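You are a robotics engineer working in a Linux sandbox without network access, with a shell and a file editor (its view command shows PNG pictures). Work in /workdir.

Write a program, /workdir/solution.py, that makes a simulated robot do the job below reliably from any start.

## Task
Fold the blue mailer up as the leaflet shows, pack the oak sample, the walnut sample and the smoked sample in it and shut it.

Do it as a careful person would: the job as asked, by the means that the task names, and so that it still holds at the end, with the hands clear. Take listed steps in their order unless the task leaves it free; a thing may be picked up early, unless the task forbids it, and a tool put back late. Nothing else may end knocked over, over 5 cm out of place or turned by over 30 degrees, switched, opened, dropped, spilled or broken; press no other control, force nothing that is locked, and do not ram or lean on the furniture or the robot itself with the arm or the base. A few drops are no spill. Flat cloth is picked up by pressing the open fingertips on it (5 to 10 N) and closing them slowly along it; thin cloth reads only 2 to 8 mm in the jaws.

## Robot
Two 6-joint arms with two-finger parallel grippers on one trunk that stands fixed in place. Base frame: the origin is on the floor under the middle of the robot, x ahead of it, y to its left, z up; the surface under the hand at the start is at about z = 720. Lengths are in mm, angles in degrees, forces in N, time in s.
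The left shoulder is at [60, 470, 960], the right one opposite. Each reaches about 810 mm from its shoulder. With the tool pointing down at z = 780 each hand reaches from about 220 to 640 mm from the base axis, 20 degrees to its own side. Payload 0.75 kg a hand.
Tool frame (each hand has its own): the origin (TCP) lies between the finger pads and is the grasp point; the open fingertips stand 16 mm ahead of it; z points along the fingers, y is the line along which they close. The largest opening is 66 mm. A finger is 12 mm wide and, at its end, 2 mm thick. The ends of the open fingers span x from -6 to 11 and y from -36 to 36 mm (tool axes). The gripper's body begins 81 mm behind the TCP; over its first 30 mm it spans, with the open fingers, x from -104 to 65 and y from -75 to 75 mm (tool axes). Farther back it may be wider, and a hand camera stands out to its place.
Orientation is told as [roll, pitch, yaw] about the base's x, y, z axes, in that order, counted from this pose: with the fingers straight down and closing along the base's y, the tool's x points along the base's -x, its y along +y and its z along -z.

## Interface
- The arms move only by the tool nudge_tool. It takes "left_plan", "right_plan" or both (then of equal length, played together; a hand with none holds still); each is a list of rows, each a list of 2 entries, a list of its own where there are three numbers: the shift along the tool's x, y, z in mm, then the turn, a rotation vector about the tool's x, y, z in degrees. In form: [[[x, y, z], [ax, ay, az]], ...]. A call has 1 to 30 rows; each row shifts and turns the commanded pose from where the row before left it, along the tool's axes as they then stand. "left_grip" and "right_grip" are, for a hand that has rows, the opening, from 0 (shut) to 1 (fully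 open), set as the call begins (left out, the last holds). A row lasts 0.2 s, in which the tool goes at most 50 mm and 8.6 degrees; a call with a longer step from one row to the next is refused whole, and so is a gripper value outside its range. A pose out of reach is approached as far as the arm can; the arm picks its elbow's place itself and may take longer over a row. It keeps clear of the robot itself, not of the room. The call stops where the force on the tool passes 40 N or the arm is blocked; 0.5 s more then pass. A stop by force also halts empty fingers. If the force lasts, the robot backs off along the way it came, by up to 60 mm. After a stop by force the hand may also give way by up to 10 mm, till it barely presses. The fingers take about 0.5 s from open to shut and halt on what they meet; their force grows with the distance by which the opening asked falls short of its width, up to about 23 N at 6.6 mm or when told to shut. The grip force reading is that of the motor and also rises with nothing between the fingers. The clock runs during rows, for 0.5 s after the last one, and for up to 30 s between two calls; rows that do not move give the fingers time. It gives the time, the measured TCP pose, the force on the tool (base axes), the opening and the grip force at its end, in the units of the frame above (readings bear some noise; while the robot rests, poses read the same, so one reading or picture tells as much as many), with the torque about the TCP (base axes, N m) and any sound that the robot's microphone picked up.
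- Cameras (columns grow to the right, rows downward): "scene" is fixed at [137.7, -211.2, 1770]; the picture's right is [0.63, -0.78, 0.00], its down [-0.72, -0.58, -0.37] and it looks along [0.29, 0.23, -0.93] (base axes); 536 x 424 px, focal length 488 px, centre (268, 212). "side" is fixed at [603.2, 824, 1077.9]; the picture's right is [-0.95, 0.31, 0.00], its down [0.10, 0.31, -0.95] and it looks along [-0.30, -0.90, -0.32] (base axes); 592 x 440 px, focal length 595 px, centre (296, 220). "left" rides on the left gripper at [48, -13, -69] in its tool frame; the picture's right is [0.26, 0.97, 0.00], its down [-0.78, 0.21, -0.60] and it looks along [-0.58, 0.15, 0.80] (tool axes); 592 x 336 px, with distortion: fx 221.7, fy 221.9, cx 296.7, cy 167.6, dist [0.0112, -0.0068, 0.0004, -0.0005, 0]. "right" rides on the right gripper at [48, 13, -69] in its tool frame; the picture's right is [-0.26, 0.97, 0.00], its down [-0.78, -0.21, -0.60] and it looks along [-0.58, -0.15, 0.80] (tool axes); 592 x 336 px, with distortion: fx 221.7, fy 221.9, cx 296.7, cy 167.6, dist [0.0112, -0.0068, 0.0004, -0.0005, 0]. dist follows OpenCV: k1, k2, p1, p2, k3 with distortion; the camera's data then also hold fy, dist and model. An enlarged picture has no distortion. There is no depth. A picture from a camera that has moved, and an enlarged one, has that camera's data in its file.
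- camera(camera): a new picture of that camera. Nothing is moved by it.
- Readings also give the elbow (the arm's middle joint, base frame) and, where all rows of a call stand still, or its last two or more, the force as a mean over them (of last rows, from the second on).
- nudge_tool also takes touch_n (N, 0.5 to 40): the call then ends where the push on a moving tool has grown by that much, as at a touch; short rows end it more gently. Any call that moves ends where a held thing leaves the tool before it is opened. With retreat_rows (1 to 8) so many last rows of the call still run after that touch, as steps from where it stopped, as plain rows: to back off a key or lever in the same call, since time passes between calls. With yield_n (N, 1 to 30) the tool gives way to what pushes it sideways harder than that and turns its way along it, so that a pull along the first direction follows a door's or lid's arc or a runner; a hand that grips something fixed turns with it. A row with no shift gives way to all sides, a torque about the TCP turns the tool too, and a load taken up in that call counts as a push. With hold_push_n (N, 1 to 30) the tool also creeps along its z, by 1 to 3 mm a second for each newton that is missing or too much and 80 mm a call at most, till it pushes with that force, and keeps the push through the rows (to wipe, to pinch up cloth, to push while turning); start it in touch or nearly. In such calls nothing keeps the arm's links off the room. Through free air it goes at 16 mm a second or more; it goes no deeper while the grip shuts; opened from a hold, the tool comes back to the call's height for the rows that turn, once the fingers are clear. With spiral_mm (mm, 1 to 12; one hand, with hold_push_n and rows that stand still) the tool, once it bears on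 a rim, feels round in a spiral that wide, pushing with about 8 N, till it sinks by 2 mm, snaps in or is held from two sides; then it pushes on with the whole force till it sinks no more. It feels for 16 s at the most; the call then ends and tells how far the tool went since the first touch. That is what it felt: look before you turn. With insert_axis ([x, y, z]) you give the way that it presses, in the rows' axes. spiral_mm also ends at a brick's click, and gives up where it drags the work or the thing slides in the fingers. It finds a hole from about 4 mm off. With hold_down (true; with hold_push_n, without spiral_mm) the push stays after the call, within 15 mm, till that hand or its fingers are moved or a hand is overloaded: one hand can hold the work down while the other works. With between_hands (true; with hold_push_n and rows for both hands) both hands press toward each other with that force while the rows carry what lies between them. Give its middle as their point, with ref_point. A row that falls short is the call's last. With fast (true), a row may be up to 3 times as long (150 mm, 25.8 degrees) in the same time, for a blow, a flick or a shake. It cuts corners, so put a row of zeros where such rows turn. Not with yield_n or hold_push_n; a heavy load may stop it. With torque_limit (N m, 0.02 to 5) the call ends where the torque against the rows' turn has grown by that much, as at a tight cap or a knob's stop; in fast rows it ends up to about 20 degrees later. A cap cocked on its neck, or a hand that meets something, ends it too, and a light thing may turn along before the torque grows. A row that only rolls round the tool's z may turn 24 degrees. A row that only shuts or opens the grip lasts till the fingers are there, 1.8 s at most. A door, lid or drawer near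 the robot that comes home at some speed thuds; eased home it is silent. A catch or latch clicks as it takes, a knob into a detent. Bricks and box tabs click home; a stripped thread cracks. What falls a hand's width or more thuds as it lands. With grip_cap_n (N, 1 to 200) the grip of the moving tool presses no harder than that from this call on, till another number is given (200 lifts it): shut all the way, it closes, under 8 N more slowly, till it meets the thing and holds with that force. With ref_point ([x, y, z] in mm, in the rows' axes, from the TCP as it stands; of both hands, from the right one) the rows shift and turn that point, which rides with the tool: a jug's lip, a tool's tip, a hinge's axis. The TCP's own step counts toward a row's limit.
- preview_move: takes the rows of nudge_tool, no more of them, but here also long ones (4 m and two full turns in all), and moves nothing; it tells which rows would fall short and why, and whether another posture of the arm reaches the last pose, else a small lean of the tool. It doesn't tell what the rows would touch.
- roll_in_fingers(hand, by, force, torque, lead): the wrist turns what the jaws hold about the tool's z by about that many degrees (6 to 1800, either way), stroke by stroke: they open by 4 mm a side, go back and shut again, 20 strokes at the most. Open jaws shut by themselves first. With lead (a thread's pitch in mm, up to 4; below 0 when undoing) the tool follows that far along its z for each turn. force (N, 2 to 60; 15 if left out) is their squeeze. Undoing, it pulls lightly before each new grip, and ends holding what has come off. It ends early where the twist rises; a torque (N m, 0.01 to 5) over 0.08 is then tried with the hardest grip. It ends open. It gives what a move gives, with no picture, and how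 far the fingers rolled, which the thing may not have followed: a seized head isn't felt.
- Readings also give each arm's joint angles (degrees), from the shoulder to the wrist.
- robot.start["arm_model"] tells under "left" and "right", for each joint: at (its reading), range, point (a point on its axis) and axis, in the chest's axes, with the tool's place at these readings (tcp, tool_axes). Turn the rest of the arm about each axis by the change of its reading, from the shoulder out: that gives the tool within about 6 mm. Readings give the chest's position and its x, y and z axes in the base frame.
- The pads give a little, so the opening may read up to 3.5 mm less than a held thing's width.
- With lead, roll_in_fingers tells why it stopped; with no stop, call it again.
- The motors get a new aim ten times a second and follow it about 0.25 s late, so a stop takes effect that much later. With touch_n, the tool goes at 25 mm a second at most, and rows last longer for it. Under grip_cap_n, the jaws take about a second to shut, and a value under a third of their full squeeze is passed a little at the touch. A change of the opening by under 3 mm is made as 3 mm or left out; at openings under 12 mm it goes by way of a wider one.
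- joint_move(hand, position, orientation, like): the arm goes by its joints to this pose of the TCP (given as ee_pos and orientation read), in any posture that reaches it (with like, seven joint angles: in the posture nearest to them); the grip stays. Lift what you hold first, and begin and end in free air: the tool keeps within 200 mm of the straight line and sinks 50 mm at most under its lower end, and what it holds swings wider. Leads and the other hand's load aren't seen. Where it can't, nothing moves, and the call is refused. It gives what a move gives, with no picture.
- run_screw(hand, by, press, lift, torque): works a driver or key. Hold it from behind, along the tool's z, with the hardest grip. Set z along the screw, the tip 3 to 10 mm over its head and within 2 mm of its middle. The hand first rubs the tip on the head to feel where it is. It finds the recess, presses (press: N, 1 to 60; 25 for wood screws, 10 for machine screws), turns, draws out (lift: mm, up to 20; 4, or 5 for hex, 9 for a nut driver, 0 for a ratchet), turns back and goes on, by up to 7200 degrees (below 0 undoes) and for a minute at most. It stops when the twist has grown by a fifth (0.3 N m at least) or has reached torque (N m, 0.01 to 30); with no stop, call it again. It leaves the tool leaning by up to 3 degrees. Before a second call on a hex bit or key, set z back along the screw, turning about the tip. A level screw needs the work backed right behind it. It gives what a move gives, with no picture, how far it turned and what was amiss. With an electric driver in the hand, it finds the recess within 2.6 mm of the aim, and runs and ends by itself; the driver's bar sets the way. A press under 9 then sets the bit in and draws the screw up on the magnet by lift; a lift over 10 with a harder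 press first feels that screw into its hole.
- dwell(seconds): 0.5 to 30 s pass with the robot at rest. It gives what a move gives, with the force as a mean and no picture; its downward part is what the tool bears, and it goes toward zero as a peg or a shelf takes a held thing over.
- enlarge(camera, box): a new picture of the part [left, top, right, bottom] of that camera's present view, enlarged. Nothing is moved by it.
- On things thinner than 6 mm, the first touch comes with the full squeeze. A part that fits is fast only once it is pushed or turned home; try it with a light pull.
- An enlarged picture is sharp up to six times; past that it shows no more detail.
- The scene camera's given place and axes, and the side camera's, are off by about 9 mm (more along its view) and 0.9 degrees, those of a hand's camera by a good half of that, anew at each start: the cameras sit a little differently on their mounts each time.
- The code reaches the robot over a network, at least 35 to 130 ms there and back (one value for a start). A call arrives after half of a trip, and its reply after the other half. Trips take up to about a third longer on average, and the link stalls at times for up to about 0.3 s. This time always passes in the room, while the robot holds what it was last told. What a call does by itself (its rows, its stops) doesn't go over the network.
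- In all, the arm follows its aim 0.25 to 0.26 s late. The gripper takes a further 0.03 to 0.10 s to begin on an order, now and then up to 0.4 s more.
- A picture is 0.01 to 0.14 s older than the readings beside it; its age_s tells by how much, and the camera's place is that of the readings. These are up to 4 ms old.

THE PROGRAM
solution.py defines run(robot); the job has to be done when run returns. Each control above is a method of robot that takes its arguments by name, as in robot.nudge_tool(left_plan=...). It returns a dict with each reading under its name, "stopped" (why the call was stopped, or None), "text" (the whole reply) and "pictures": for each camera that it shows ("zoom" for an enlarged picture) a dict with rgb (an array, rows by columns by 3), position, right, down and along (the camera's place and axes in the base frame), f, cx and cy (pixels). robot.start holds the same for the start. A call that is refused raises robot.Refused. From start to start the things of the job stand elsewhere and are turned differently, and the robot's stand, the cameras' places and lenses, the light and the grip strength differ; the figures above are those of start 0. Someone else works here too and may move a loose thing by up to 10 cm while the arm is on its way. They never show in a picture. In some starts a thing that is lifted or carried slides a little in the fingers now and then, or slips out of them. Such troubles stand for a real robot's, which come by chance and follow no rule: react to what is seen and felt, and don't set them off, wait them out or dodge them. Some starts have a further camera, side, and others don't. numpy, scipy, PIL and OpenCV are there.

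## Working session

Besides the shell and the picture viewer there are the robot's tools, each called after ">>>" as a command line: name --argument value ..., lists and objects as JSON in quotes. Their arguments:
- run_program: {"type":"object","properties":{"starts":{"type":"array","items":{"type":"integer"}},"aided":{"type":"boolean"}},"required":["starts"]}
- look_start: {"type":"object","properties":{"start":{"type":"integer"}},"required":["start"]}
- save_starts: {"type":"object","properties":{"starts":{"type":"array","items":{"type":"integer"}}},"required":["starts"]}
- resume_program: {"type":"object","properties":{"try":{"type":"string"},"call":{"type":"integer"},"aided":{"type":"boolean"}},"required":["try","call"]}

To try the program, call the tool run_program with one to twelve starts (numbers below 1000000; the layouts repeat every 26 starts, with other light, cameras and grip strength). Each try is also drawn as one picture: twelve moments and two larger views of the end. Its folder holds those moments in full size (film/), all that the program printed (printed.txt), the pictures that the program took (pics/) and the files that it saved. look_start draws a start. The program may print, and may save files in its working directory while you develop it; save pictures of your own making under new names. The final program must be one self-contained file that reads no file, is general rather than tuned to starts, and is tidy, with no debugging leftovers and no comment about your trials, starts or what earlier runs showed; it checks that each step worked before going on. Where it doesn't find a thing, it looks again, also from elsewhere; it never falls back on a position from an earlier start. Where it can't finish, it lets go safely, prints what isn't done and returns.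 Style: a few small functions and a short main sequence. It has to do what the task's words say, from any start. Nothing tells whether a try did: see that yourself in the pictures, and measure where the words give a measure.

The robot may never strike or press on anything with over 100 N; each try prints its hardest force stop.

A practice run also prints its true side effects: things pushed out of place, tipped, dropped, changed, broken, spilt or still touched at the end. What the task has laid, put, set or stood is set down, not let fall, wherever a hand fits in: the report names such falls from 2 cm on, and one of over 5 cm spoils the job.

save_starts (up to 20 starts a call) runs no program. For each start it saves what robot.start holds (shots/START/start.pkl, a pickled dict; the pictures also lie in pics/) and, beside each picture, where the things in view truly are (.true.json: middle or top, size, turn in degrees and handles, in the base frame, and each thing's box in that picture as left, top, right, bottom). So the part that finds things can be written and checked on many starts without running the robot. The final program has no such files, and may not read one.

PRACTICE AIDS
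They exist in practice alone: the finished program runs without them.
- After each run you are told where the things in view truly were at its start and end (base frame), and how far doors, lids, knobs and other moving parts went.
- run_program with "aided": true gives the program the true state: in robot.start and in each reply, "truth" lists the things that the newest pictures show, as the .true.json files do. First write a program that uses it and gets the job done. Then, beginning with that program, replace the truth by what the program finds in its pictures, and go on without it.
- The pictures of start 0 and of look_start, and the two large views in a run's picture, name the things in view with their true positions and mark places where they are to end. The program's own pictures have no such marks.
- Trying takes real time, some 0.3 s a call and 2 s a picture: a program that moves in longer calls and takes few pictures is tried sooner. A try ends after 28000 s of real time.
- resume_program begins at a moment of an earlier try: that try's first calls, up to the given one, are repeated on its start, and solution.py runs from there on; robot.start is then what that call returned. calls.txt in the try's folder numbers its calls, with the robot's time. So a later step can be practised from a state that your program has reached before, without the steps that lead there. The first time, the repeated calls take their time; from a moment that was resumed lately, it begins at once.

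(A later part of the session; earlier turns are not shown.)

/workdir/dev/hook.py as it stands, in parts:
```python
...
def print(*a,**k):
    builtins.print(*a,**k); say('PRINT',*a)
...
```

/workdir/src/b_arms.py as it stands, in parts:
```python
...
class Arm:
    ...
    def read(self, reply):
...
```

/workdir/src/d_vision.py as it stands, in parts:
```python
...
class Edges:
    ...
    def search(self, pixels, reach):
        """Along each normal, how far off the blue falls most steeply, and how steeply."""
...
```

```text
truly, parts that move: blue mailer right outer wall turns from 90 (shut) to 0 (open) degrees: -0 at the start, -0 to 90.4 on the way, 89.6 at the end; blue mailer right wall top turns from 90 (shut) to 0 (open) degrees: -0 at the start, -0.2 to 98.5 on the way, 81.7 at the end; blue mailer left inner wall turns from 90 (shut) to 0 (open) degrees: -0 at the start, -0 to 110.1 on the way, 87.4 at the end; blue mailer left wall top turns from 90 (shut) to 0 (open) degrees: -0 at the start, -0.6 to 94 on the way, 91.9 at the end; blue mailer right inner wall turns from 90 (shut) to 0 (open) degrees: -0 at the start, -0 to 109.6 on the way, 97.6 at the end; blue mailer left front ear turns from 90 (shut) to 0 (open) degrees: -0 at the start, -28.5 to 146.7 on the way, 89.4 at the end; blue mailer right back ear turns from 90 (shut) to 0 (open) degrees: 0 at the start, -30.3 to 149.8 on the way, 89.5 at the end; blue mailer left outer wall turns from 90 (shut) to 0 (open) degrees: -0 at the start, -0.5 to 90.4 on the way, 89.5 at the end
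The mailer is folded, packed and shut.

start 159: the program ran to its end; ended at 1732 s after 759 calls; force stops 0; side effects: none; picture: runs/073_start159/film.png
truly, at the start (base frame, mm): blue mailer middle [357.0, 131.0, 721.0], turned -128.0 degrees; oak sample middle [558.0, 467.0, 728.0], turned 158.0 degrees; blue mailer inside top [360.0, 128.0, 723.0], turned -128.0 degrees; walnut sample middle [537.0, 367.0, 728.0], turned 111.0 degrees; smoked sample middle [438.0, -160.0, 728.0], turned -4.0 degrees; blue mailer left front ear middle [360.0, 265.0, 721.0], turned to -0.0 degrees (shut 90.0, open 0.0); blue mailer right wall top middle [263.0, 11.0, 721.0], turned to -0.0 degrees (shut 90.0, open 0.0); blue mailer right inner wall middle [242.0, -15.0, 721.0], turned to -0.0 degrees (shut 90.0, open 0.0); blue mailer right outer wall middle [284.0, 37.0, 721.0], turned to -0.0 degrees (shut 90.0, open 0.0); blue mailer right back ear middle [354.0, -4.0, 721.0], turned to 0.0 degrees (shut 90.0, open 0.0); blue mailer left inner wall middle [472.0, 277.0, 721.0], turned to -0.0 degrees (shut 90.0, open 0.0); blue mailer left wall top middle [452.0, 251.0, 721.0], turned to -0.0 degrees (shut 90.0, open 0.0); blue mailer left outer wall middle [431.0, 224.0, 721.0], turned to -0.0 degrees (shut 90.0, open 0.0); blue mailer front wall middle [293.0, 181.0, 721.0], turned to 0.0 degrees (shut 90.0, open 0.0); brass wing nut middle [348.0, 568.0, 730.0], turned -20.0 degrees; blue mailer right front ear middle [227.0, 96.0, 721.0], turned to -0.0 degrees (shut 90.0, open 0.0)
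truly, at the end (base frame, mm): blue mailer middle [380.0, -5.0, 721.0], turned -92.0 degrees; oak sample middle [383.0, 22.0, 731.0], turned 174.0 degrees; blue mailer inside top [384.0, -5.0, 723.0], turned -92.0 degrees; walnut sample middle [381.0, -35.0, 731.0], turned -4.0 degrees; smoked sample middle [381.0, -8.0, 747.0], turned -4.0 degrees; blue mailer right wall top middle [376.0, -90.0, 783.0], turned to 81.1 degrees (shut 90.0, open 0.0); blue mailer left wall top middle [383.0, 80.0, 782.0], turned to 94.1 degrees (shut 90.0, open 0.0); blue mailer right outer wall middle [376.0, -93.0, 752.0], turned to 89.6 degrees (shut 90.0, open 0.0); blue mailer left outer wall middle [383.0, 84.0, 752.0], turned to 89.6 degrees (shut 90.0, open 0.0); blue mailer left front ear middle [354.0, 81.0, 751.0], turned to 89.4 degrees (shut 90.0, open 0.0); blue mailer right front ear middle [347.0, -89.0, 751.0], turned to 89.5 degrees (shut 90.0, open 0.0); blue mailer right inner wall middle [376.0, -86.0, 754.0], turned to 98.1 degrees (shut 90.0, open 0.0); blue mailer right lid wing middle [378.0, -82.0, 758.0], turned to 89.0 degrees (shut 90.0, open 0.0); blue mailer left inner wall middle [383.0, 77.0, 752.0], turned to 85.2 degrees (shut 90.0, open 0.0); blue mailer left lid wing middle [384.0, 72.0, 758.0], turned to 90.1 degrees (shut 90.0, open 0.0); blue mailer right back ear middle [405.0, -91.0, 750.0], turned to 89.5 degrees (shut 90.0, open 0.0)
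truly, parts that move: blue mailer left front ear turns from 90 (shut) to 0 (open) degrees: -0 at the start, -30.8 to 143 on the way, 89.4 at the end; blue mailer right wall top turns from 90 (shut) to 0 (open) degrees: -0 at the start, -0.2 to 98.6 on the way, 81.1 at the end; blue mailer right inner wall turns from 90 (shut) to 0 (open) degrees: -0 at the start, -0 to 109.1 on the way, 98.1 at the end; blue mailer right outer wall turns from 90 (shut) to 0 (open) degrees: -0 at the start, -0 to 90.4 on the way, 89.6 at the end; blue mailer right back ear turns from 90 (shut) to 0 (open) degrees: 0 at the start, -31.5 to 151.7 on the way, 89.5 at the end; blue mailer left inner wall turns from 90 (shut) to 0 (open) degrees: -0 at the start, -0 to 109.9 on the way, 85.2 at the end; blue mailer left wall top turns from 90 (shut) to 0 (open) degrees: -0 at the start, -0.7 to 97.4 on the way, 94.1 at the end; blue mailer left outer wall turns from 90 (shut) to 0 (open) degrees: -0 at the start, -0.5 to 90.4 on the way, 89.6 at the end
The mailer is folded, packed and shut.

start 160: the program ran to its end; ended at 1924 s after 854 calls; force stops 1, the hardest at 40 N; side effects: none; picture: runs/073_start160/film.png
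truly, at the start (base frame, mm): blue mailer middle [311.0, -6.0, 721.0], turned -100.0 degrees; oak sample middle [375.0, 255.0, 728.0], turned 140.0 degrees; blue mailer inside top [315.0, -7.0, 723.0], turned -100.0 degrees; walnut sample middle [494.0, 227.0, 728.0], turned 91.0 degrees; smoked sample middle [617.0, -228.0, 728.0], turned -7.0 degrees; blue mailer right back ear middle [371.0, -126.0, 721.0], turned to 0.0 degrees (shut 90.0, open 0.0); blue mailer right lid wing middle [453.0, -133.0, 721.0], turned to 0.0 degrees (shut 90.0, open 0.0); blue mailer back wall middle [392.0, -21.0, 721.0], turned to -0.0 degrees (shut 90.0, open 0.0); blue mailer lid middle [471.0, -35.0, 721.0], turned to -0.0 degrees (shut 90.0, open 0.0); blue mailer right outer wall middle [290.0, -123.0, 721.0], turned to -0.0 degrees (shut 90.0, open 0.0); blue mailer right wall top middle [283.0, -156.0, 721.0], turned to -0.0 degrees (shut 90.0, open 0.0); blue mailer left inner wall middle [344.0, 177.0, 721.0], turned to -0.0 degrees (shut 90.0, open 0.0); blue mailer left wall top middle [338.0, 144.0, 721.0], turned to -0.0 degrees (shut 90.0, open 0.0); blue mailer right inner wall middle [278.0, -189.0, 721.0], turned to -0.0 degrees (shut 90.0, open 0.0); blue mailer tuck flap middle [546.0, -49.0, 721.0], turned to -0.0 degrees (shut 90.0, open 0.0); blue mailer left outer wall middle [332.0, 111.0, 721.0], turned to -0.0 degrees (shut 90.0, open 0.0)
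truly, at the end (base frame, mm): blue mailer middle [369.0, -4.0, 721.0], turned -91.0 degrees; oak sample middle [373.0, 27.0, 731.0], turned -4.0 degrees; blue mailer inside top [373.0, -4.0, 723.0], turned -91.0 degrees; walnut sample middle [370.0, -29.0, 731.0], turned 0.0 degrees; smoked sample middle [371.0, -3.0, 747.0], turned -1.0 degrees; blue mailer left wall top middle [370.0, 81.0, 782.0], turned to 94.1 degrees (shut 90.0, open 0.0); blue mailer right wall top middle [368.0, -89.0, 783.0], turned to 82.5 degrees (shut 90.0, open 0.0); blue mailer left outer wall middle [370.0, 85.0, 752.0], turned to 89.6 degrees (shut 90.0, open 0.0); blue mailer right outer wall middle [368.0, -93.0, 752.0], turned to 89.6 degrees (shut 90.0, open 0.0); blue mailer left front ear middle [341.0, 81.0, 751.0], turned to 89.4 degrees (shut 90.0, open 0.0); blue mailer left inner wall middle [370.0, 77.0, 752.0], turned to 85.2 degrees (shut 90.0, open 0.0); blue mailer right front ear middle [339.0, -89.0, 751.0], turned to 89.4 degrees (shut 90.0, open 0.0); blue mailer left lid wing middle [371.0, 72.0, 758.0], turned to 91.3 degrees (shut 90.0, open 0.0); blue mailer right inner wall middle [368.0, -85.0, 754.0], turned to 96.7 degrees (shut 90.0, open 0.0); blue mailer right lid wing middle [370.0, -81.0, 758.0], turned to 89.0 degrees (shut 90.0, open 0.0); blue mailer left back ear middle [399.0, 81.0, 750.0], turned to 89.5 degrees (shut 90.0, open 0.0)
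truly, parts that move: blue mailer right back ear turns from 90 (shut) to 0 (open) degrees: 0 at the start, -32.9 to 148.6 on the way, 89.5 at the end; blue mailer right lid wing turns from 90 (shut) to 0 (open) degrees: 0 at the start, -15 to 149.8 on the way, 89 at the end; blue mailer back wall turns from 90 (shut) to 0 (open) degrees: -0 at the start, -0 to 149.6 on the way, 91.1 at the end; blue mailer lid turns from 90 (shut) to 0 (open) degrees: -0 at the start, -4.1 to 91.5 on the way, 91.4 at the end; blue mailer right outer wall turns from 90 (shut) to 0 (open) degrees: -0 at the start, -0 to 90.4 on the way, 89.6 at the end; blue mailer right wall top turns from 90 (shut) to 0 (open) degrees: -0 at the start, -0.2 to 98.3 on the way, 82.5 at the end; blue mailer left inner wall turns from 90 (shut) to 0 (open) degrees: -0 at the start, -0 to 108.9 on the way, 85.2 at the end; blue mailer left wall top turns from 90 (shut) to 0 (open) degrees: -0 at the start, -0.7 to 97.1 on the way, 94.1 at the end
lift front: stopped in row 8 (left hand): the force on the tool passed its limit at 40 N (the readings are from after the stop); the commanded pose is now the measured one
The mailer is folded, packed and shut.

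start 161: the program ran to its end; ended at 2005 s after 892 calls; force stops 1, the hardest at 40 N; side effects: none; picture: runs/073_start161/film.png
truly, at the start (base frame, mm): blue mailer middle [320.0, -88.0, 721.0], turned -113.0 degrees; oak sample middle [417.0, 249.0, 728.0], turned -126.0 degrees; blue mailer inside top [323.0, -89.0, 723.0], turned -113.0 degrees; walnut sample middle [523.0, 43.0, 728.0], turned 32.0 degrees; smoked sample middle [481.0, -346.0, 728.0], turned -169.0 degrees; blue mailer right lid wing middle [431.0, -243.0, 721.0], turned to 0.0 degrees (shut 90.0, open 0.0); blue mailer tuck flap middle [540.0, -181.0, 721.0], turned to -0.0 degrees (shut 90.0, open 0.0); blue mailer lid middle [469.0, -151.0, 721.0], turned to -0.0 degrees (shut 90.0, open 0.0); blue mailer right back ear middle [352.0, -218.0, 721.0], turned to 0.0 degrees (shut 90.0, open 0.0); blue mailer back wall middle [395.0, -120.0, 721.0], turned to -0.0 degrees (shut 90.0, open 0.0); blue mailer right outer wall middle [273.0, -197.0, 721.0], turned to -0.0 degrees (shut 90.0, open 0.0); blue mailer right wall top middle [260.0, -228.0, 721.0], turned to -0.0 degrees (shut 90.0, open 0.0); blue mailer right inner wall middle [247.0, -259.0, 721.0], turned to -0.0 degrees (shut 90.0, open 0.0); blue mailer left lid wing middle [508.0, -60.0, 721.0], turned to 0.0 degrees (shut 90.0, open 0.0); blue mailer left front ear middle [288.0, 43.0, 721.0], turned to -0.0 degrees (shut 90.0, open 0.0); blue mailer left wall top middle [379.0, 53.0, 721.0], turned to -0.0 degrees (shut 90.0, open 0.0)
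truly, at the end (base frame, mm): blue mailer middle [379.0, 0.0, 721.0], turned -92.0 degrees; oak sample middle [377.0, 28.0, 731.0], turned 176.0 degrees; blue mailer inside top [383.0, 0.0, 723.0], turned -92.0 degrees; walnut sample middle [379.0, -26.0, 731.0], turned -2.0 degrees; smoked sample middle [378.0, 0.0, 747.0], turned 0.0 degrees; blue mailer left wall top middle [382.0, 85.0, 782.0], turned to 93.3 degrees (shut 90.0, open 0.0); steel collar middle [373.0, 370.0, 725.0], turned 180.0 degrees; blue mailer right wall top middle [375.0, -85.0, 783.0], turned to 81.2 degrees (shut 90.0, open 0.0); brass wing nut middle [298.0, 368.0, 730.0], turned -20.0 degrees; blue mailer left outer wall middle [383.0, 88.0, 752.0], turned to 89.6 degrees (shut 90.0, open 0.0); blue mailer right outer wall middle [375.0, -89.0, 752.0], turned to 89.6 degrees (shut 90.0, open 0.0); blue mailer left front ear middle [353.0, 86.0, 751.0], turned to 89.4 degrees (shut 90.0, open 0.0); six-sided core middle [458.0, 435.0, 798.0], turned -90.0 degrees; blue mailer right front ear middle [346.0, -84.0, 751.0], turned to 89.4 degrees (shut 90.0, open 0.0); blue mailer left inner wall middle [382.0, 81.0, 752.0], turned to 86.1 degrees (shut 90.0, open 0.0); blue mailer left lid wing middle [384.0, 76.0, 758.0], turned to 90.8 degrees (shut 90.0, open 0.0)
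truly, parts that move: blue mailer right lid wing turns from 90 (shut) to 0 (open) degrees: 0 at the start, -15.5 to 150.3 on the way, 89 at the end; blue mailer tuck flap turns from 90 (shut) to 0 (open) degrees: -0 at the start, -0.4 to 123 on the way, 88.1 at the end; blue mailer lid turns from 90 (shut) to 0 (open) degrees: -0 at the start, -4.8 to 91.5 on the way, 91.5 at the end; blue mailer right back ear turns from 90 (shut) to 0 (open) degrees: 0 at the start, -31.7 to 152.3 on the way, 89.5 at the end; blue mailer back wall turns from 90 (shut) to 0 (open) degrees: -0 at the start, -0 to 149.3 on the way, 91.1 at the end; blue mailer right outer wall turns from 90 (shut) to 0 (open) degrees: -0 at the start, -0 to 90.4 on the way, 89.6 at the end; blue mailer right wall top turns from 90 (shut) to 0 (open) degrees: -0 at the start, -0.2 to 98.3 on the way, 81.2 at the end; blue mailer right inner wall turns from 90 (shut) to 0 (open) degrees: -0 at the start, -0 to 109.8 on the way, 98.1 at the end
lift front: stopped in row 8 (left hand): the force on the tool passed its limit at 40 N (the readings are from after the stop); the commanded pose is now the measured one
The mailer is folded, packed and shut.

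start 162: the program ran to its end; ended at 1845 s after 800 calls; force stops 0; side effects: none; picture: runs/073_start162/film.png
truly, at the start (base frame, mm): blue mailer middle [304.0, 101.0, 721.0], turned -110.0 degrees; oak sample middle [397.0, 398.0, 728.0], turned 156.0 degrees; blue mailer inside top [308.0, 99.0, 723.0], turned -110.0 degrees; walnut sample middle [555.0, 302.0, 728.0], turned 113.0 degrees; smoked sample middle [386.0, -193.0, 728.0], turned -63.0 degrees; blue mailer right wall top middle [253.0, -43.0, 721.0], turned to -0.0 degrees (shut 90.0, open 0.0); blue mailer right outer wall middle [264.0, -11.0, 721.0], turned to -0.0 degrees (shut 90.0, open 0.0); blue mailer right inner wall middle [242.0, -74.0, 721.0], turned to -0.0 degrees (shut 90.0, open 0.0); blue mailer right back ear middle [344.0, -28.0, 721.0], turned to 0.0 degrees (shut 90.0, open 0.0); blue mailer right front ear middle [192.0, 26.0, 721.0], turned to -0.0 degrees (shut 90.0, open 0.0); blue mailer right lid wing middle [424.0, -48.0, 721.0], turned to 0.0 degrees (shut 90.0, open 0.0); blue mailer back wall middle [382.0, 73.0, 721.0], turned to -0.0 degrees (shut 90.0, open 0.0); blue mailer left inner wall middle [367.0, 276.0, 721.0], turned to -0.0 degrees (shut 90.0, open 0.0); brass wing nut middle [348.0, 518.0, 730.0], turned -20.0 degrees; steel collar middle [423.0, 520.0, 725.0], turned 180.0 degrees; blue mailer front wall middle [227.0, 128.0, 721.0], turned to 0.0 degrees (shut 90.0, open 0.0)
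truly, at the end (base frame, mm): blue mailer middle [385.0, 5.0, 721.0], turned -92.0 degrees; oak sample middle [390.0, 33.0, 731.0], turned -3.0 degrees; blue mailer inside top [389.0, 5.0, 723.0], turned -92.0 degrees; walnut sample middle [388.0, -21.0, 731.0], turned -3.0 degrees; smoked sample middle [389.0, 4.0, 747.0], turned -2.0 degrees; blue mailer left wall top middle [387.0, 90.0, 782.0], turned to 93.6 degrees (shut 90.0, open 0.0); blue mailer right wall top middle [383.0, -80.0, 783.0], turned to 82.0 degrees (shut 90.0, open 0.0); blue mailer left outer wall middle [388.0, 93.0, 752.0], turned to 89.6 degrees (shut 90.0, open 0.0); blue mailer left front ear middle [358.0, 91.0, 751.0], turned to 89.4 degrees (shut 90.0, open 0.0); blue mailer left inner wall middle [387.0, 86.0, 752.0], turned to 85.7 degrees (shut 90.0, open 0.0); blue mailer left lid wing middle [389.0, 81.0, 758.0], turned to 91.8 degrees (shut 90.0, open 0.0); blue mailer right outer wall middle [383.0, -84.0, 752.0], turned to 89.6 degrees (shut 90.0, open 0.0); blue mailer right front ear middle [353.0, -79.0, 751.0], turned to 89.5 degrees (shut 90.0, open 0.0); blue mailer left back ear middle [416.0, 89.0, 750.0], turned to 89.5 degrees (shut 90.0, open 0.0); blue mailer right inner wall middle [383.0, -76.0, 754.0], turned to 97.3 degrees (shut 90.0, open 0.0); blue mailer right lid wing middle [384.0, -72.0, 758.0], turned to 89.4 degrees (shut 90.0, open 0.0)
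truly, parts that move: blue mailer right wall top turns from 90 (shut) to 0 (open) degrees: -0 at the start, -0.2 to 98.6 on the way, 82 at the end; blue mailer right outer wall turns from 90 (shut) to 0 (open) degrees: -0 at the start, -0 to 90.4 on the way, 89.6 at the end; blue mailer right inner wall turns from 90 (shut) to 0 (open) degrees: -0 at the start, -0 to 109.3 on the way, 97.3 at the end; blue mailer right back ear turns from 90 (shut) to 0 (open) degrees: 0 at the start, -28.8 to 153 on the way, 89.5 at the end; blue mailer right front ear turns from 90 (shut) to 0 (open) degrees: -0 at the start, -34 to 160.1 on the way, 89.5 at the end; blue mailer right lid wing turns from 90 (shut) to 0 (open) degrees: 0 at the start, -13.8 to 153.6 on the way, 89.4 at the end; blue mailer back wall turns from 90 (shut) to 0 (open) degrees: -0 at the start, -0 to 148.6 on the way, 91.1 at the end; blue mailer left inner wall turns from 90 (shut) to 0 (open) degrees: -0 at the start, -0 to 110.4 on the way, 85.7 at the end
The mailer is folded, packed and shut.

start 163: the program ran to its end; ended at 1677 s after 764 calls; force stops 0; side effects: none; picture: runs/073_start163/film.png
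truly, at the start (base frame, mm): blue mailer middle [350.0, -101.0, 721.0], turned -97.0 degrees; oak sample middle [438.0, 324.0, 728.0], turned -170.0 degrees; blue mailer inside top [354.0, -102.0, 723.0], turned -97.0 degrees; walnut sample middle [485.0, 185.0, 728.0], turned -5.0 degrees; smoked sample middle [451.0, -335.0, 728.0], turned 119.0 degrees; blue mailer right back ear middle [417.0, -218.0, 721.0], turned to 0.0 degrees (shut 90.0, open 0.0); blue mailer right wall top middle [331.0, -253.0, 721.0], turned to -0.0 degrees (shut 90.0, open 0.0); blue mailer right outer wall middle [335.0, -219.0, 721.0], turned to -0.0 degrees (shut 90.0, open 0.0); blue mailer right inner wall middle [327.0, -285.0, 721.0], turned to -0.0 degrees (shut 90.0, open 0.0); blue mailer right lid wing middle [499.0, -220.0, 721.0], turned to 0.0 degrees (shut 90.0, open 0.0); blue mailer right front ear middle [257.0, -198.0, 721.0], turned to -0.0 degrees (shut 90.0, open 0.0); blue mailer back wall middle [432.0, -111.0, 721.0], turned to -0.0 degrees (shut 90.0, open 0.0); blue mailer left inner wall middle [374.0, 83.0, 721.0], turned to -0.0 degrees (shut 90.0, open 0.0); blue mailer lid middle [511.0, -122.0, 721.0], turned to -0.0 degrees (shut 90.0, open 0.0); blue mailer left wall top middle [369.0, 51.0, 721.0], turned to -0.0 degrees (shut 90.0, open 0.0); blue mailer front wall middle [269.0, -91.0, 721.0], turned to 0.0 degrees (shut 90.0, open 0.0)
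truly, at the end (base frame, mm): blue mailer middle [385.0, -5.0, 721.0], turned -91.0 degrees; oak sample middle [389.0, 28.0, 731.0], turned 175.0 degrees; blue mailer inside top [389.0, -5.0, 723.0], turned -91.0 degrees; walnut sample middle [386.0, -29.0, 731.0], turned -3.0 degrees; smoked sample middle [384.0, -4.0, 747.0], turned 179.0 degrees; blue mailer left wall top middle [386.0, 80.0, 782.0], turned to 93.6 degrees (shut 90.0, open 0.0); blue mailer right wall top middle [384.0, -90.0, 783.0], turned to 81.7 degrees (shut 90.0, open 0.0); blue mailer left outer wall middle [386.0, 83.0, 752.0], turned to 89.6 degrees (shut 90.0, open 0.0); blue mailer left front ear middle [357.0, 80.0, 751.0], turned to 89.4 degrees (shut 90.0, open 0.0); blue mailer right outer wall middle [384.0, -94.0, 752.0], turned to 89.6 degrees (shut 90.0, open 0.0); blue mailer left inner wall middle [386.0, 76.0, 752.0], turned to 85.7 degrees (shut 90.0, open 0.0); blue mailer left lid wing middle [387.0, 71.0, 758.0], turned to 90.8 degrees (shut 90.0, open 0.0); blue mailer right front ear middle [354.0, -90.0, 751.0], turned to 89.4 degrees (shut 90.0, open 0.0); blue mailer right inner wall middle [384.0, -87.0, 754.0], turned to 97.6 degrees (shut 90.0, open 0.0); blue mailer left back ear middle [414.0, 80.0, 750.0], turned to 89.5 degrees (shut 90.0, open 0.0); blue mailer right lid wing middle [385.0, -83.0, 758.0], turned to 89.0 degrees (shut 90.0, open 0.0)
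truly, parts that move: blue mailer right back ear turns from 90 (shut) to 0 (open) degrees: 0 at the start, -29.1 to 149.1 on the way, 89.5 at the end; blue mailer right wall top turns from 90 (shut) to 0 (open) degrees: -0 at the start, -0.2 to 98.7 on the way, 81.7 at the end; blue mailer right outer wall turns from 90 (shut) to 0 (open) degrees: -0 at the start, -0 to 90.4 on the way, 89.6 at the end; blue mailer right inner wall turns from 90 (shut) to 0 (open) degrees: -0 at the start, -0 to 110.2 on the way, 97.6 at the end; blue mailer right lid wing turns from 90 (shut) to 0 (open) degrees: 0 at the start, -15.2 to 149.4 on the way, 89 at the end; blue mailer right front ear turns from 90 (shut) to 0 (open) degrees: -0 at the start, -37.6 to 144.6 on the way, 89.4 at the end; blue mailer back wall turns from 90 (shut) to 0 (open) degrees: -0 at the start, -0 to 148.6 on the way, 91.1 at the end; blue mailer left inner wall turns from 90 (shut) to 0 (open) degrees: -0 at the start, -0 to 109.4 on the way, 85.7 at the end
The mailer is folded, packed and shut.

start 164: the program ran to its end; ended at 1857 s after 809 calls; force stops 0; side effects: none; picture: runs/073_start164/film.png
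truly, at the start (base frame, mm): blue mailer middle [281.0, -6.0, 721.0], turned -110.0 degrees; oak sample middle [526.0, 168.0, 728.0], turned -92.0 degrees; blue mailer inside top [285.0, -8.0, 723.0], turned -110.0 degrees; walnut sample middle [441.0, 312.0, 728.0], turned -146.0 degrees; smoked sample middle [446.0, -270.0, 728.0], turned -91.0 degrees; blue mailer right lid wing middle [400.0, -155.0, 721.0], turned to 0.0 degrees (shut 90.0, open 0.0); blue mailer right back ear middle [320.0, -135.0, 721.0], turned to 0.0 degrees (shut 90.0, open 0.0); blue mailer lid middle [434.0, -62.0, 721.0], turned to -0.0 degrees (shut 90.0, open 0.0); blue mailer back wall middle [358.0, -35.0, 721.0], turned to -0.0 degrees (shut 90.0, open 0.0); blue mailer left inner wall middle [344.0, 168.0, 721.0], turned to -0.0 degrees (shut 90.0, open 0.0); blue mailer tuck flap middle [506.0, -88.0, 721.0], turned to -0.0 degrees (shut 90.0, open 0.0); blue mailer right outer wall middle [240.0, -118.0, 721.0], turned to -0.0 degrees (shut 90.0, open 0.0); blue mailer left wall top middle [333.0, 137.0, 721.0], turned to -0.0 degrees (shut 90.0, open 0.0); blue mailer right wall top middle [229.0, -150.0, 721.0], turned to -0.0 degrees (shut 90.0, open 0.0); blue mailer left outer wall middle [322.0, 105.0, 721.0], turned to -0.0 degrees (shut 90.0, open 0.0); blue mailer right inner wall middle [217.0, -181.0, 721.0], turned to -0.0 degrees (shut 90.0, open 0.0)
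truly, at the end (base frame, mm): blue mailer middle [372.0, -4.0, 721.0], turned -92.0 degrees; oak sample middle [378.0, 22.0, 731.0], turned -4.0 degrees; blue mailer inside top [376.0, -4.0, 723.0], turned -92.0 degrees; walnut sample middle [371.0, -30.0, 731.0], turned 178.0 degrees; smoked sample middle [373.0, -1.0, 747.0], turned -3.0 degrees; blue mailer left wall top middle [375.0, 82.0, 783.0], turned to 90.2 degrees (shut 90.0, open 0.0); blue mailer right wall top middle [369.0, -89.0, 783.0], turned to 81.1 degrees (shut 90.0, open 0.0); blue mailer left outer wall middle [375.0, 85.0, 752.0], turned to 89.5 degrees (shut 90.0, open 0.0); blue mailer left front ear middle [345.0, 82.0, 751.0], turned to 89.5 degrees (shut 90.0, open 0.0); blue mailer right outer wall middle [369.0, -92.0, 752.0], turned to 89.6 degrees (shut 90.0, open 0.0); blue mailer left inner wall middle [375.0, 78.0, 753.0], turned to 89.1 degrees (shut 90.0, open 0.0); blue mailer left lid wing middle [376.0, 73.0, 758.0], turned to 91.0 degrees (shut 90.0, open 0.0); blue mailer right front ear middle [340.0, -88.0, 751.0], turned to 89.4 degrees (shut 90.0, open 0.0); blue mailer right inner wall middle [369.0, -85.0, 754.0], turned to 98.2 degrees (shut 90.0, open 0.0); blue mailer left back ear middle [403.0, 81.0, 750.0], turned to 89.5 degrees (shut 90.0, open 0.0); blue mailer right back ear middle [397.0, -90.0, 750.0], turned to 89.5 degrees (shut 90.0, open 0.0)
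truly, parts that move: blue mailer right lid wing turns from 90 (shut) to 0 (open) degrees: 0 at the start, -16 to 159.4 on the way, 94.3 at the end; blue mailer right back ear turns from 90 (shut) to 0 (open) degrees: 0 at the start, -43.9 to 148.2 on the way, 89.5 at the end; blue mailer lid turns from 90 (shut) to 0 (open) degrees: -0 at the start, -4.7 to 91.5 on the way, 91.4 at the end; blue mailer back wall turns from 90 (shut) to 0 (open) degrees: -0 at the start, -0 to 152.5 on the way, 91.1 at the end; blue mailer left inner wall turns from 90 (shut) to 0 (open) degrees: -0 at the start, -0 to 108.7 on the way, 89.1 at the end; blue mailer tuck flap turns from 90 (shut) to 0 (open) degrees: -0 at the start, -0 to 126.5 on the way, 88.2 at the end; blue mailer right outer wall turns from 90 (shut) to 0 (open) degrees: -0 at the start, -0 to 90.4 on the way, 89.6 at the end; blue mailer left wall top turns from 90 (shut) to 0 (open) degrees: -0 at the start, -0.7 to 98.1 on the way, 90.2 at the end
The mailer is folded, packed and shut.

start 165: the program ran to its end; ended at 1747 s after 763 calls; force stops 0; side effects: none; picture: runs/073_start165/film.png
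truly, at the start (base frame, mm): blue mailer middle [311.0, -34.0, 721.0], turned -52.0 degrees; oak sample middle [463.0, 248.0, 728.0], turned 57.0 degrees; blue mailer inside top [314.0, -32.0, 723.0], turned -52.0 degrees; walnut sample middle [466.0, 408.0, 728.0], turned 25.0 degrees; smoked sample middle [553.0, -261.0, 728.0], turned 124.0 degrees; blue mailer right outer wall middle [384.0, -129.0, 721.0], turned to -0.0 degrees (shut 90.0, open 0.0); blue mailer back wall middle [376.0, 16.0, 721.0], turned to -0.0 degrees (shut 90.0, open 0.0); blue mailer right back ear middle [440.0, -70.0, 721.0], turned to 0.0 degrees (shut 90.0, open 0.0); blue mailer front wall middle [246.0, -84.0, 721.0], turned to 0.0 degrees (shut 90.0, open 0.0); blue mailer right front ear middle [313.0, -168.0, 721.0], turned to -0.0 degrees (shut 90.0, open 0.0); blue mailer right wall top middle [404.0, -155.0, 721.0], turned to -0.0 degrees (shut 90.0, open 0.0); blue mailer left lid wing middle [379.0, 144.0, 721.0], turned to 0.0 degrees (shut 90.0, open 0.0); blue mailer right inner wall middle [424.0, -182.0, 721.0], turned to -0.0 degrees (shut 90.0, open 0.0); blue mailer lid middle [440.0, 65.0, 721.0], turned to -0.0 degrees (shut 90.0, open 0.0); blue mailer left back ear middle [309.0, 100.0, 721.0], turned to 0.0 degrees (shut 90.0, open 0.0); blue mailer left outer wall middle [239.0, 60.0, 721.0], turned to -0.0 degrees (shut 90.0, open 0.0)
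truly, at the end (base frame, mm): blue mailer middle [368.0, -8.0, 721.0], turned -94.0 degrees; oak sample middle [374.0, 22.0, 731.0], turned -6.0 degrees; blue mailer inside top [372.0, -8.0, 723.0], turned -94.0 degrees; walnut sample middle [370.0, -36.0, 731.0], turned -4.0 degrees; smoked sample middle [369.0, -8.0, 747.0], turned 177.0 degrees; blue mailer right wall top middle [363.0, -93.0, 783.0], turned to 82.0 degrees (shut 90.0, open 0.0); blue mailer left wall top middle [373.0, 77.0, 783.0], turned to 88.2 degrees (shut 90.0, open 0.0); blue mailer right outer wall middle [362.0, -96.0, 752.0], turned to 89.6 degrees (shut 90.0, open 0.0); blue mailer right inner wall middle [363.0, -89.0, 754.0], turned to 97.3 degrees (shut 90.0, open 0.0); blue mailer right front ear middle [333.0, -91.0, 751.0], turned to 89.4 degrees (shut 90.0, open 0.0); blue mailer right back ear middle [391.0, -94.0, 750.0], turned to 89.5 degrees (shut 90.0, open 0.0); blue mailer right lid wing middle [365.0, -82.0, 758.0], turned to 96.4 degrees (shut 90.0, open 0.0); blue mailer left outer wall middle [373.0, 81.0, 752.0], turned to 89.5 degrees (shut 90.0, open 0.0); blue mailer left front ear middle [344.0, 79.0, 751.0], turned to 89.4 degrees (shut 90.0, open 0.0); blue mailer left inner wall middle [373.0, 74.0, 753.0], turned to 91.2 degrees (shut 90.0, open 0.0); blue mailer left lid wing middle [374.0, 69.0, 758.0], turned to 89.0 degrees (shut 90.0, open 0.0)
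truly, parts that move: blue mailer right outer wall turns from 90 (shut) to 0 (open) degrees: -0 at the start, -0 to 90.4 on the way, 89.6 at the end; blue mailer back wall turns from 90 (shut) to 0 (open) degrees: -0 at the start, -0 to 149.6 on the way, 91.1 at the end; blue mailer right back ear turns from 90 (shut) to 0 (open) degrees: 0 at the start, -33.1 to 150 on the way, 89.5 at the end; blue mailer front wall turns from 90 (shut) to 0 (open) degrees: 0 at the start, 0 to 148.6 on the way, 89.3 at the end; blue mailer right front ear turns from 90 (shut) to 0 (open) degrees: -0 at the start, -27.8 to 145.1 on the way, 89.4 at the end; blue mailer right wall top turns from 90 (shut) to 0 (open) degrees: -0 at the start, -0.2 to 98.5 on the way, 82 at the end; blue mailer left lid wing turns from 90 (shut) to 0 (open) degrees: 0 at the start, 0 to 152.2 on the way, 89 at the end; blue mailer right inner wall turns from 90 (shut) to 0 (open) degrees: -0 at the start, -0 to 109.5 on the way, 97.3 at the end
The mailer is folded, packed and shut.

start 166: the program ran to its end; ended at 1947 s after 836 calls; force stops 0; side effects: none; picture: runs/073_start166/film.png
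truly, at the start (base frame, mm): blue mailer middle [310.0, 129.0, 721.0], turned -94.0 degrees; oak sample middle [543.0, 409.0, 728.0], turned 69.0 degrees; blue mailer inside top [314.0, 129.0, 723.0], turned -94.0 degrees; walnut sample middle [563.0, 271.0, 728.0], turned 120.0 degrees; smoked sample middle [517.0, -205.0, 728.0], turned 41.0 degrees; blue mailer right wall top middle [300.0, -23.0, 721.0], turned to -0.0 degrees (shut 90.0, open 0.0); blue mailer right inner wall middle [298.0, -56.0, 721.0], turned to -0.0 degrees (shut 90.0, open 0.0); blue mailer right outer wall middle [303.0, 11.0, 721.0], turned to -0.0 degrees (shut 90.0, open 0.0); blue mailer right front ear middle [223.0, 28.0, 721.0], turned to -0.0 degrees (shut 90.0, open 0.0); blue mailer right back ear middle [384.0, 17.0, 721.0], turned to 0.0 degrees (shut 90.0, open 0.0); blue mailer front wall middle [229.0, 135.0, 721.0], turned to 0.0 degrees (shut 90.0, open 0.0); blue mailer right lid wing middle [466.0, 20.0, 721.0], turned to 0.0 degrees (shut 90.0, open 0.0); blue mailer back wall middle [392.0, 124.0, 721.0], turned to -0.0 degrees (shut 90.0, open 0.0); blue mailer left inner wall middle [323.0, 315.0, 721.0], turned to -0.0 degrees (shut 90.0, open 0.0); blue mailer left wall top middle [321.0, 282.0, 721.0], turned to -0.0 degrees (shut 90.0, open 0.0); blue mailer left outer wall middle [318.0, 248.0, 721.0], turned to -0.0 degrees (shut 90.0, open 0.0)
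truly, at the end (base frame, mm): blue mailer middle [379.0, -3.0, 721.0], turned -92.0 degrees; oak sample middle [383.0, 24.0, 731.0], turned -5.0 degrees; blue mailer inside top [383.0, -3.0, 723.0], turned -92.0 degrees; walnut sample middle [380.0, -27.0, 731.0], turned 178.0 degrees; smoked sample middle [381.0, -1.0, 747.0], turned -3.0 degrees; blue mailer left wall top middle [382.0, 83.0, 782.0], turned to 93.9 degrees (shut 90.0, open 0.0); blue mailer right wall top middle [377.0, -88.0, 783.0], turned to 81.3 degrees (shut 90.0, open 0.0); blue mailer left outer wall middle [382.0, 86.0, 752.0], turned to 89.6 degrees (shut 90.0, open 0.0); blue mailer left front ear middle [353.0, 83.0, 751.0], turned to 89.4 degrees (shut 90.0, open 0.0); blue mailer right outer wall middle [377.0, -91.0, 752.0], turned to 89.6 degrees (shut 90.0, open 0.0); blue mailer left lid wing middle [383.0, 74.0, 758.0], turned to 89.4 degrees (shut 90.0, open 0.0); blue mailer left inner wall middle [382.0, 79.0, 752.0], turned to 85.4 degrees (shut 90.0, open 0.0); blue mailer right front ear middle [347.0, -87.0, 751.0], turned to 89.5 degrees (shut 90.0, open 0.0); blue mailer right inner wall middle [377.0, -84.0, 754.0], turned to 98.0 degrees (shut 90.0, open 0.0); blue mailer left back ear middle [411.0, 81.0, 750.0], turned to 89.5 degrees (shut 90.0, open 0.0); blue mailer right lid wing middle [378.0, -77.0, 758.0], turned to 95.7 degrees (shut 90.0, open 0.0)
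truly, parts that move: blue mailer right wall top turns from 90 (shut) to 0 (open) degrees: -0 at the start, -0.2 to 98.3 on the way, 81.3 at the end; blue mailer right inner wall turns from 90 (shut) to 0 (open) degrees: -0 at the start, -0 to 111.3 on the way, 98 at the end; blue mailer right outer wall turns from 90 (shut) to 0 (open) degrees: -0 at the start, -0 to 90.4 on the way, 89.6 at the end; blue mailer right front ear turns from 90 (shut) to 0 (open) degrees: -0 at the start, -27.8 to 158.8 on the way, 89.5 at the end; blue mailer right back ear turns from 90 (shut) to 0 (open) degrees: 0 at the start, -30.7 to 149.8 on the way, 89.5 at the end; blue mailer front wall turns from 90 (shut) to 0 (open) degrees: 0 at the start, 0 to 148.5 on the way, 89.3 at the end; blue mailer right lid wing turns from 90 (shut) to 0 (open) degrees: 0 at the start, -15.4 to 161.8 on the way, 95.7 at the end; blue mailer back wall turns from 90 (shut) to 0 (open) degrees: -0 at the start, -0 to 149 on the way, 91.1 at the end
stow: the sample is not in the fingers
The mailer is folded, packed and shut.

start 167: the program ran to its end; ended at 1705 s after 740 calls; force stops 0; side effects: none; picture: runs/073_start167/film.png
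truly, at the start (base frame, mm): blue mailer middle [345.0, -39.0, 721.0], turned -56.0 degrees; oak sample middle [357.0, 249.0, 728.0], turned -143.0 degrees; blue mailer inside top [348.0, -37.0, 723.0], turned -56.0 degrees; walnut sample middle [561.0, 248.0, 728.0], turned 57.0 degrees; smoked sample middle [527.0, -267.0, 728.0], turned -99.0 degrees; blue mailer right outer wall middle [411.0, -138.0, 721.0], turned to -0.0 degrees (shut 90.0, open 0.0); blue mailer right wall top middle [430.0, -166.0, 721.0], turned to -0.0 degrees (shut 90.0, open 0.0); blue mailer right back ear middle [471.0, -84.0, 721.0], turned to 0.0 degrees (shut 90.0, open 0.0); blue mailer right front ear middle [337.0, -173.0, 721.0], turned to -0.0 degrees (shut 90.0, open 0.0); blue mailer right inner wall middle [448.0, -193.0, 721.0], turned to -0.0 degrees (shut 90.0, open 0.0); blue mailer back wall middle [413.0, 7.0, 721.0], turned to -0.0 degrees (shut 90.0, open 0.0); blue mailer front wall middle [277.0, -84.0, 721.0], turned to 0.0 degrees (shut 90.0, open 0.0); blue mailer right lid wing middle [535.0, -31.0, 721.0], turned to 0.0 degrees (shut 90.0, open 0.0); blue mailer left lid wing middle [425.0, 134.0, 721.0], turned to 0.0 degrees (shut 90.0, open 0.0); blue mailer left back ear middle [352.0, 95.0, 721.0], turned to 0.0 degrees (shut 90.0, open 0.0); blue mailer lid middle [480.0, 51.0, 721.0], turned to -0.0 degrees (shut 90.0, open 0.0)
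truly, at the end (base frame, mm): blue mailer middle [383.0, -3.0, 721.0], turned -91.0 degrees; oak sample middle [386.0, 33.0, 731.0], turned 173.0 degrees; blue mailer inside top [387.0, -4.0, 723.0], turned -91.0 degrees; walnut sample middle [389.0, -24.0, 731.0], turned 0.0 degrees; smoked sample middle [385.0, 0.0, 747.0], turned -1.0 degrees; blue mailer right wall top middle [382.0, -89.0, 783.0], turned to 80.8 degrees (shut 90.0, open 0.0); blue mailer left wall top middle [384.0, 82.0, 782.0], turned to 94.2 degrees (shut 90.0, open 0.0); blue mailer right outer wall middle [382.0, -92.0, 752.0], turned to 89.6 degrees (shut 90.0, open 0.0); blue mailer left outer wall middle [385.0, 85.0, 752.0], turned to 89.6 degrees (shut 90.0, open 0.0); blue mailer right front ear middle [352.0, -88.0, 751.0], turned to 89.4 degrees (shut 90.0, open 0.0); blue mailer left front ear middle [355.0, 82.0, 751.0], turned to 89.4 degrees (shut 90.0, open 0.0); blue mailer right inner wall middle [382.0, -85.0, 754.0], turned to 98.5 degrees (shut 90.0, open 0.0); blue mailer right lid wing middle [383.0, -81.0, 758.0], turned to 89.0 degrees (shut 90.0, open 0.0); blue mailer left inner wall middle [384.0, 78.0, 752.0], turned to 85.1 degrees (shut 90.0, open 0.0); blue mailer left lid wing middle [386.0, 73.0, 758.0], turned to 90.5 degrees (shut 90.0, open 0.0); blue mailer right back ear middle [410.0, -89.0, 750.0], turned to 89.5 degrees (shut 90.0, open 0.0)
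truly, parts that move: blue mailer right outer wall turns from 90 (shut) to 0 (open) degrees: -0 at the start, -0 to 90.4 on the way, 89.6 at the end; blue mailer right wall top turns from 90 (shut) to 0 (open) degrees: -0 at the start, -0.1 to 98.4 on the way, 80.8 at the end; blue mailer right back ear turns from 90 (shut) to 0 (open) degrees: 0 at the start, -30.6 to 152.7 on the way, 89.5 at the end; blue mailer right front ear turns from 90 (shut) to 0 (open) degrees: -0 at the start, -29.4 to 143 on the way, 89.4 at the end; blue mailer right inner wall turns from 90 (shut) to 0 (open) degrees: -0 at the start, -0 to 108.7 on the way, 98.5 at the end; blue mailer back wall turns from 90 (shut) to 0 (open) degrees: -0 at the start, -0 to 149 on the way, 91.1 at the end; blue mailer front wall turns from 90 (shut) to 0 (open) degrees: 0 at the start, 0 to 149.1 on the way, 89.3 at the end; blue mailer right lid wing turns from 90 (shut) to 0 (open) degrees: 0 at the start, -13.4 to 151 on the way, 89 at the end
The mailer is folded, packed and shut.
```

```bash
cd /workdir; grep -l -E "lift front: stopped" runs/*/printed.txt | tr '\n' ' '; echo; python3 - <<'E'
import re,glob
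for d in sorted(glob.glob('/workdir/runs/068_start*'))+sorted(glob.glob('/workdir/runs/059_start*')):
    try: L=open(d+'/all.txt').read().split('\n'); log=open(d+'/log.txt').read()
    except: continue
    m=re.search(r'#(\d+) t\d+ right lift_front',log)
    if not m: continue
    n=int(m.group(1)); o=[]
    for l in L:
        k=re.match(r'#(\d+) t\d+ (\w+):(\d+)',l)
        if k and n<int(k.group(1))<n+22 and k.group(2) in('catch_edge','lift_front'):
            F=eval(re.search(r'\| L.*?F(\[.*?\])',l).group(1)); o.append('%.0f'%(sum(x*x for x in F)**.5))
    print(d[-11:],' '.join(o))
E
n=$(grep -oE '#[0-9]+ t[0-9]+ right lift_front' runs/068_start65/log.txt | head -1 | grep -oE '^#[0-9]+' | tr -d '#'); grep -A21 "^#$((n+1)) " runs/068_start65/all.txt | cut -c1-200
```

```text
runs/053_start27/printed.txt runs/053_start33/printed.txt runs/053_start36/printed.txt runs/053_start40/printed.txt runs/053_start55/printed.txt runs/054_start55/printed.txt runs/056_start27/printed.txt runs/057_start47/printed.txt runs/070_start122/printed.txt runs/073_start160/printed.txt runs/073_start161/printed.txt 
068_start63 26 25 25 25 25 26 24 23
068_start65 23 22 22 22
068_start66 25 25 26 25 25 26
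068_start67 27 26 27 26 27
068_start69 24 25 25 25
068_start70 27 26 28 27 27
068_start71 25 26 24 24 26
068_start72 25 25 25 25 25
068_start73 23 22 23 24 23 25
068_start74 25 24 25 23 24 24 24 25
068_start75 26 25 25 24 24
068_start76 25 25 24 24 25 25 24 26
059_start46 32 31 32 31 32 32 29 31 29 30 28 28 30 29
059_start52 26 27 26 27 26 25 26 26 26 25 26 27 26 26 26 26 27
059_start53 23 23 22 22 23 22 22 22 23 23 22 22 23 23 23
059_start54 25 26 25 26 25 24 26 26 27 26 25 26 26 26
059_start56 26 25 26 26 26 26 25 26 26 25 25 27 25 25 26 27 26 25
059_start57 26 26 26 26 26 25 27 26 25 26 26 26 26 25 25 26
059_start58 25 25 26 25 25 24 24 26 25 25 25 26 26 25
059_start59 24 24 24 24 25 24 25 25 25 25 24 24 24 25
059_start60 26 26 27 27 26 26 26 26 26 25 26 26 26 26 27 27 26 26
059_start61 25 24 25 25 25 24 25 26 25 25 25 26 25 25 26
059_start62 26 26 27 26 27 26 27 27 27 28 27 27 28 26
059_start64 23 23 22 23 23 23 22 22 23 23 23 23 24 24 25 25
#191 t419 catch_edge:1429 | L  at[7,26,5] err[0.9,0.6,-0.5] push[0,-4,-16] F[0,5,22] w36.0 | R* at[18,-88,78] err[1.9,-0.4,-0.1] push[0,0,0] F[8,-3,3] w66.1
#192 t420 _go2:1991 | L  at[7,26,5] err[0.9,0.6,-0.5] push[0,-4,-16] F[-1,3,22] w36.0 | R* at[18,-88,16] err[1.9,-0.1,1.1] push[0,0,0] F[7,-4,3] w66.1
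#193 t421 catch_edge:1431 | L  at[7,26,5] err[0.9,0.4,-0.4] push[0,-4,-16] F[0,4,22] w36.0 | R* at[16,-88,15] err[-0.5,-0.2,-0.4] push[0,0,0] F[6,-4,4] w66.1
#194 t422 _go2:1991 | L  at[7,26,5] err[0.9,0.4,-0.4] push[0,-4,-16] F[0,6,21] w36.0 | R* at[14,-87,10] err[-2.4,0.7,2.0] push[0,0,0] F[4,-2,4] w66.1
#195 t423 catch_edge:1433 | L  at[7,26,5] err[0.9,0.4,-0.4] push[0,-4,-16] F[0,4,22] w36.0 | R* at[14,-87,10] err[-2.7,0.6,2.0] push[0,0,-4] F[4,-2,8] w65.8
#196 t425 _go2:1991 | L  at[7,26,5] err[0.8,0.3,-0.5] push[0,-4,-16] F[0,5,22] w36.0 | R* at[15,-81,10] err[-1.5,-0.2,0.1] push[0,9,-2] F[4,-16,3] w66.1
#197 t428 _go2:1991 | L  at[7,26,5] err[0.7,0.4,-0.6] push[0,-4,-16] F[1,5,21] w36.0 | R* at[15,-65,55] err[-1.1,1.8,3.3] push[0,9,-3] F[-1,-11,-1] w66.1
#198 t430 _go2:1991 | L  at[7,26,5] err[0.7,0.3,-0.5] push[0,-4,-16] F[4,9,21] w36.0 | R* at[19,-74,29] err[2.7,4.6,2.4] push[0,0,0] F[8,-4,3] w66.1
#199 t432 _go2:1991 | L  at[7,26,5] err[0.6,0.2,-0.5] push[0,-4,-16] F[3,8,21] w36.0 | R* at[16,-94,13] err[-0.0,0.9,1.1] push[0,0,0] F[7,-6,4] w66.1
#200 t434 _go2:1991 | L  at[7,26,5] err[0.6,0.1,-0.5] push[0,-4,-16] F[4,9,20] w36.0 | R* at[17,-78,12] err[0.9,-1.9,-0.0] push[0,0,0] F[7,-6,3] w66.1
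#201 t437 _go2:1991 | L  at[7,25,5] err[0.4,-0.1,-0.4] push[0,-4,-16] F[3,8,20] w36.2 | R* at[49,-11,57] err[-3.4,-3.0,1.5] push[0,3,-1] F[2,-8,4] w66.1
#202 t443 lift_front:1474 | L  at[7,25,5] err[0.4,-0.3,-0.4] push[0,-4,-16] F[3,7,21] w36.2 | R  at[49,-10,57] err[-3.3,-1.9,1.2] push[0,3,-1] F[2,-7,3] w66.1
#203 t445 _go2:1991 | L  at[7,25,5] err[0.4,-0.4,-0.3] push[0,-4,-16] F[3,8,22] w36.2 | R* at[43,-54,44] err[0.3,0.1,-0.2] push[0,0,0] F[6,-4,3] w66.1
#204 t446 _go2:1991 | L  at[7,25,5] err[0.4,-0.5,-0.3] push[0,-4,-16] F[2,6,22] w36.2 | R* at[72,-59,115] err[-0.9,-0.6,0.7] push[0,0,0] F[-6,4,-4] w66.1
#205 t447 let_up:1336 | L* at[8,26,7] err[2.0,1.0,1.1] push[0,0,0] F[-5,-4,5] w36.0 | R  at[73,-59,115] err[0.0,-0.8,0.5] push[0,0,0] F[-6,5,-4] w66.1
#206 t448 _go2:1991 | L* at[6,25,7] err[-1.9,-1.2,-5.7] push[0,0,0] F[-1,0,-6] w36.0 | R  at[73,-59,115] err[0.2,-0.9,0.5] push[0,0,0] F[-5,4,-5] w66.1
#207 t449 back_off:996 | L* at[6,25,7] err[-1.8,-1.3,-5.4] push[0,0,0] F[0,0,-6] w36.0 | R  at[73,-59,115] err[0.3,-0.9,0.5] push[0,0,0] F[-6,4,-5] w66.1
#208 t452 back_off:998 | L* at[-13,25,93] err[-1.7,-1.4,-7.4] push[0,0,0] F[0,0,-6] w36.0 | R  at[74,-59,115] err[0.6,-0.8,0.6] push[0,0,0] F[-5,3,-5] w66.1
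#209 t458 home:1001 | L* at[-262,-38,162] err[1.2,-1.1,1.6] push[0,0,0] F[4,7,-2] w66.1 | R  at[74,-59,115] err[1.1,-0.9,0.7] push[0,0,0] F[-4,2,-4] w66.1
#210 t463 stand_at:1016 | L  at[-262,-38,161] err[0.5,-1.6,1.2] push[0,0,0] F[3,6,-2] w66.1 | R* at[258,-34,161] err[0.5,-0.6,0.7] push[0,0,0] F[-4,8,-2] w66.1
#212 t468 stand_at:1016 | L  at[-263,-38,161] err[0.0,-1.7,1.2] push[0,0,0] F[3,4,-2] w66.1 | R* at[189,-93,193] err[1.5,1.0,2.9] push[0,0,0] F[0,1,-3] w66.1
#214 t473 stand_at:1016 | L  at[-265,-39,161] err[-1.8,-2.0,1.2] push[0,0,0] F[0,1,-2] w66.1 | R* at[259,-35,157] err[1.4,-1.5,-2.9] push[0,0,0] F[0,-1,3] w66.1
```

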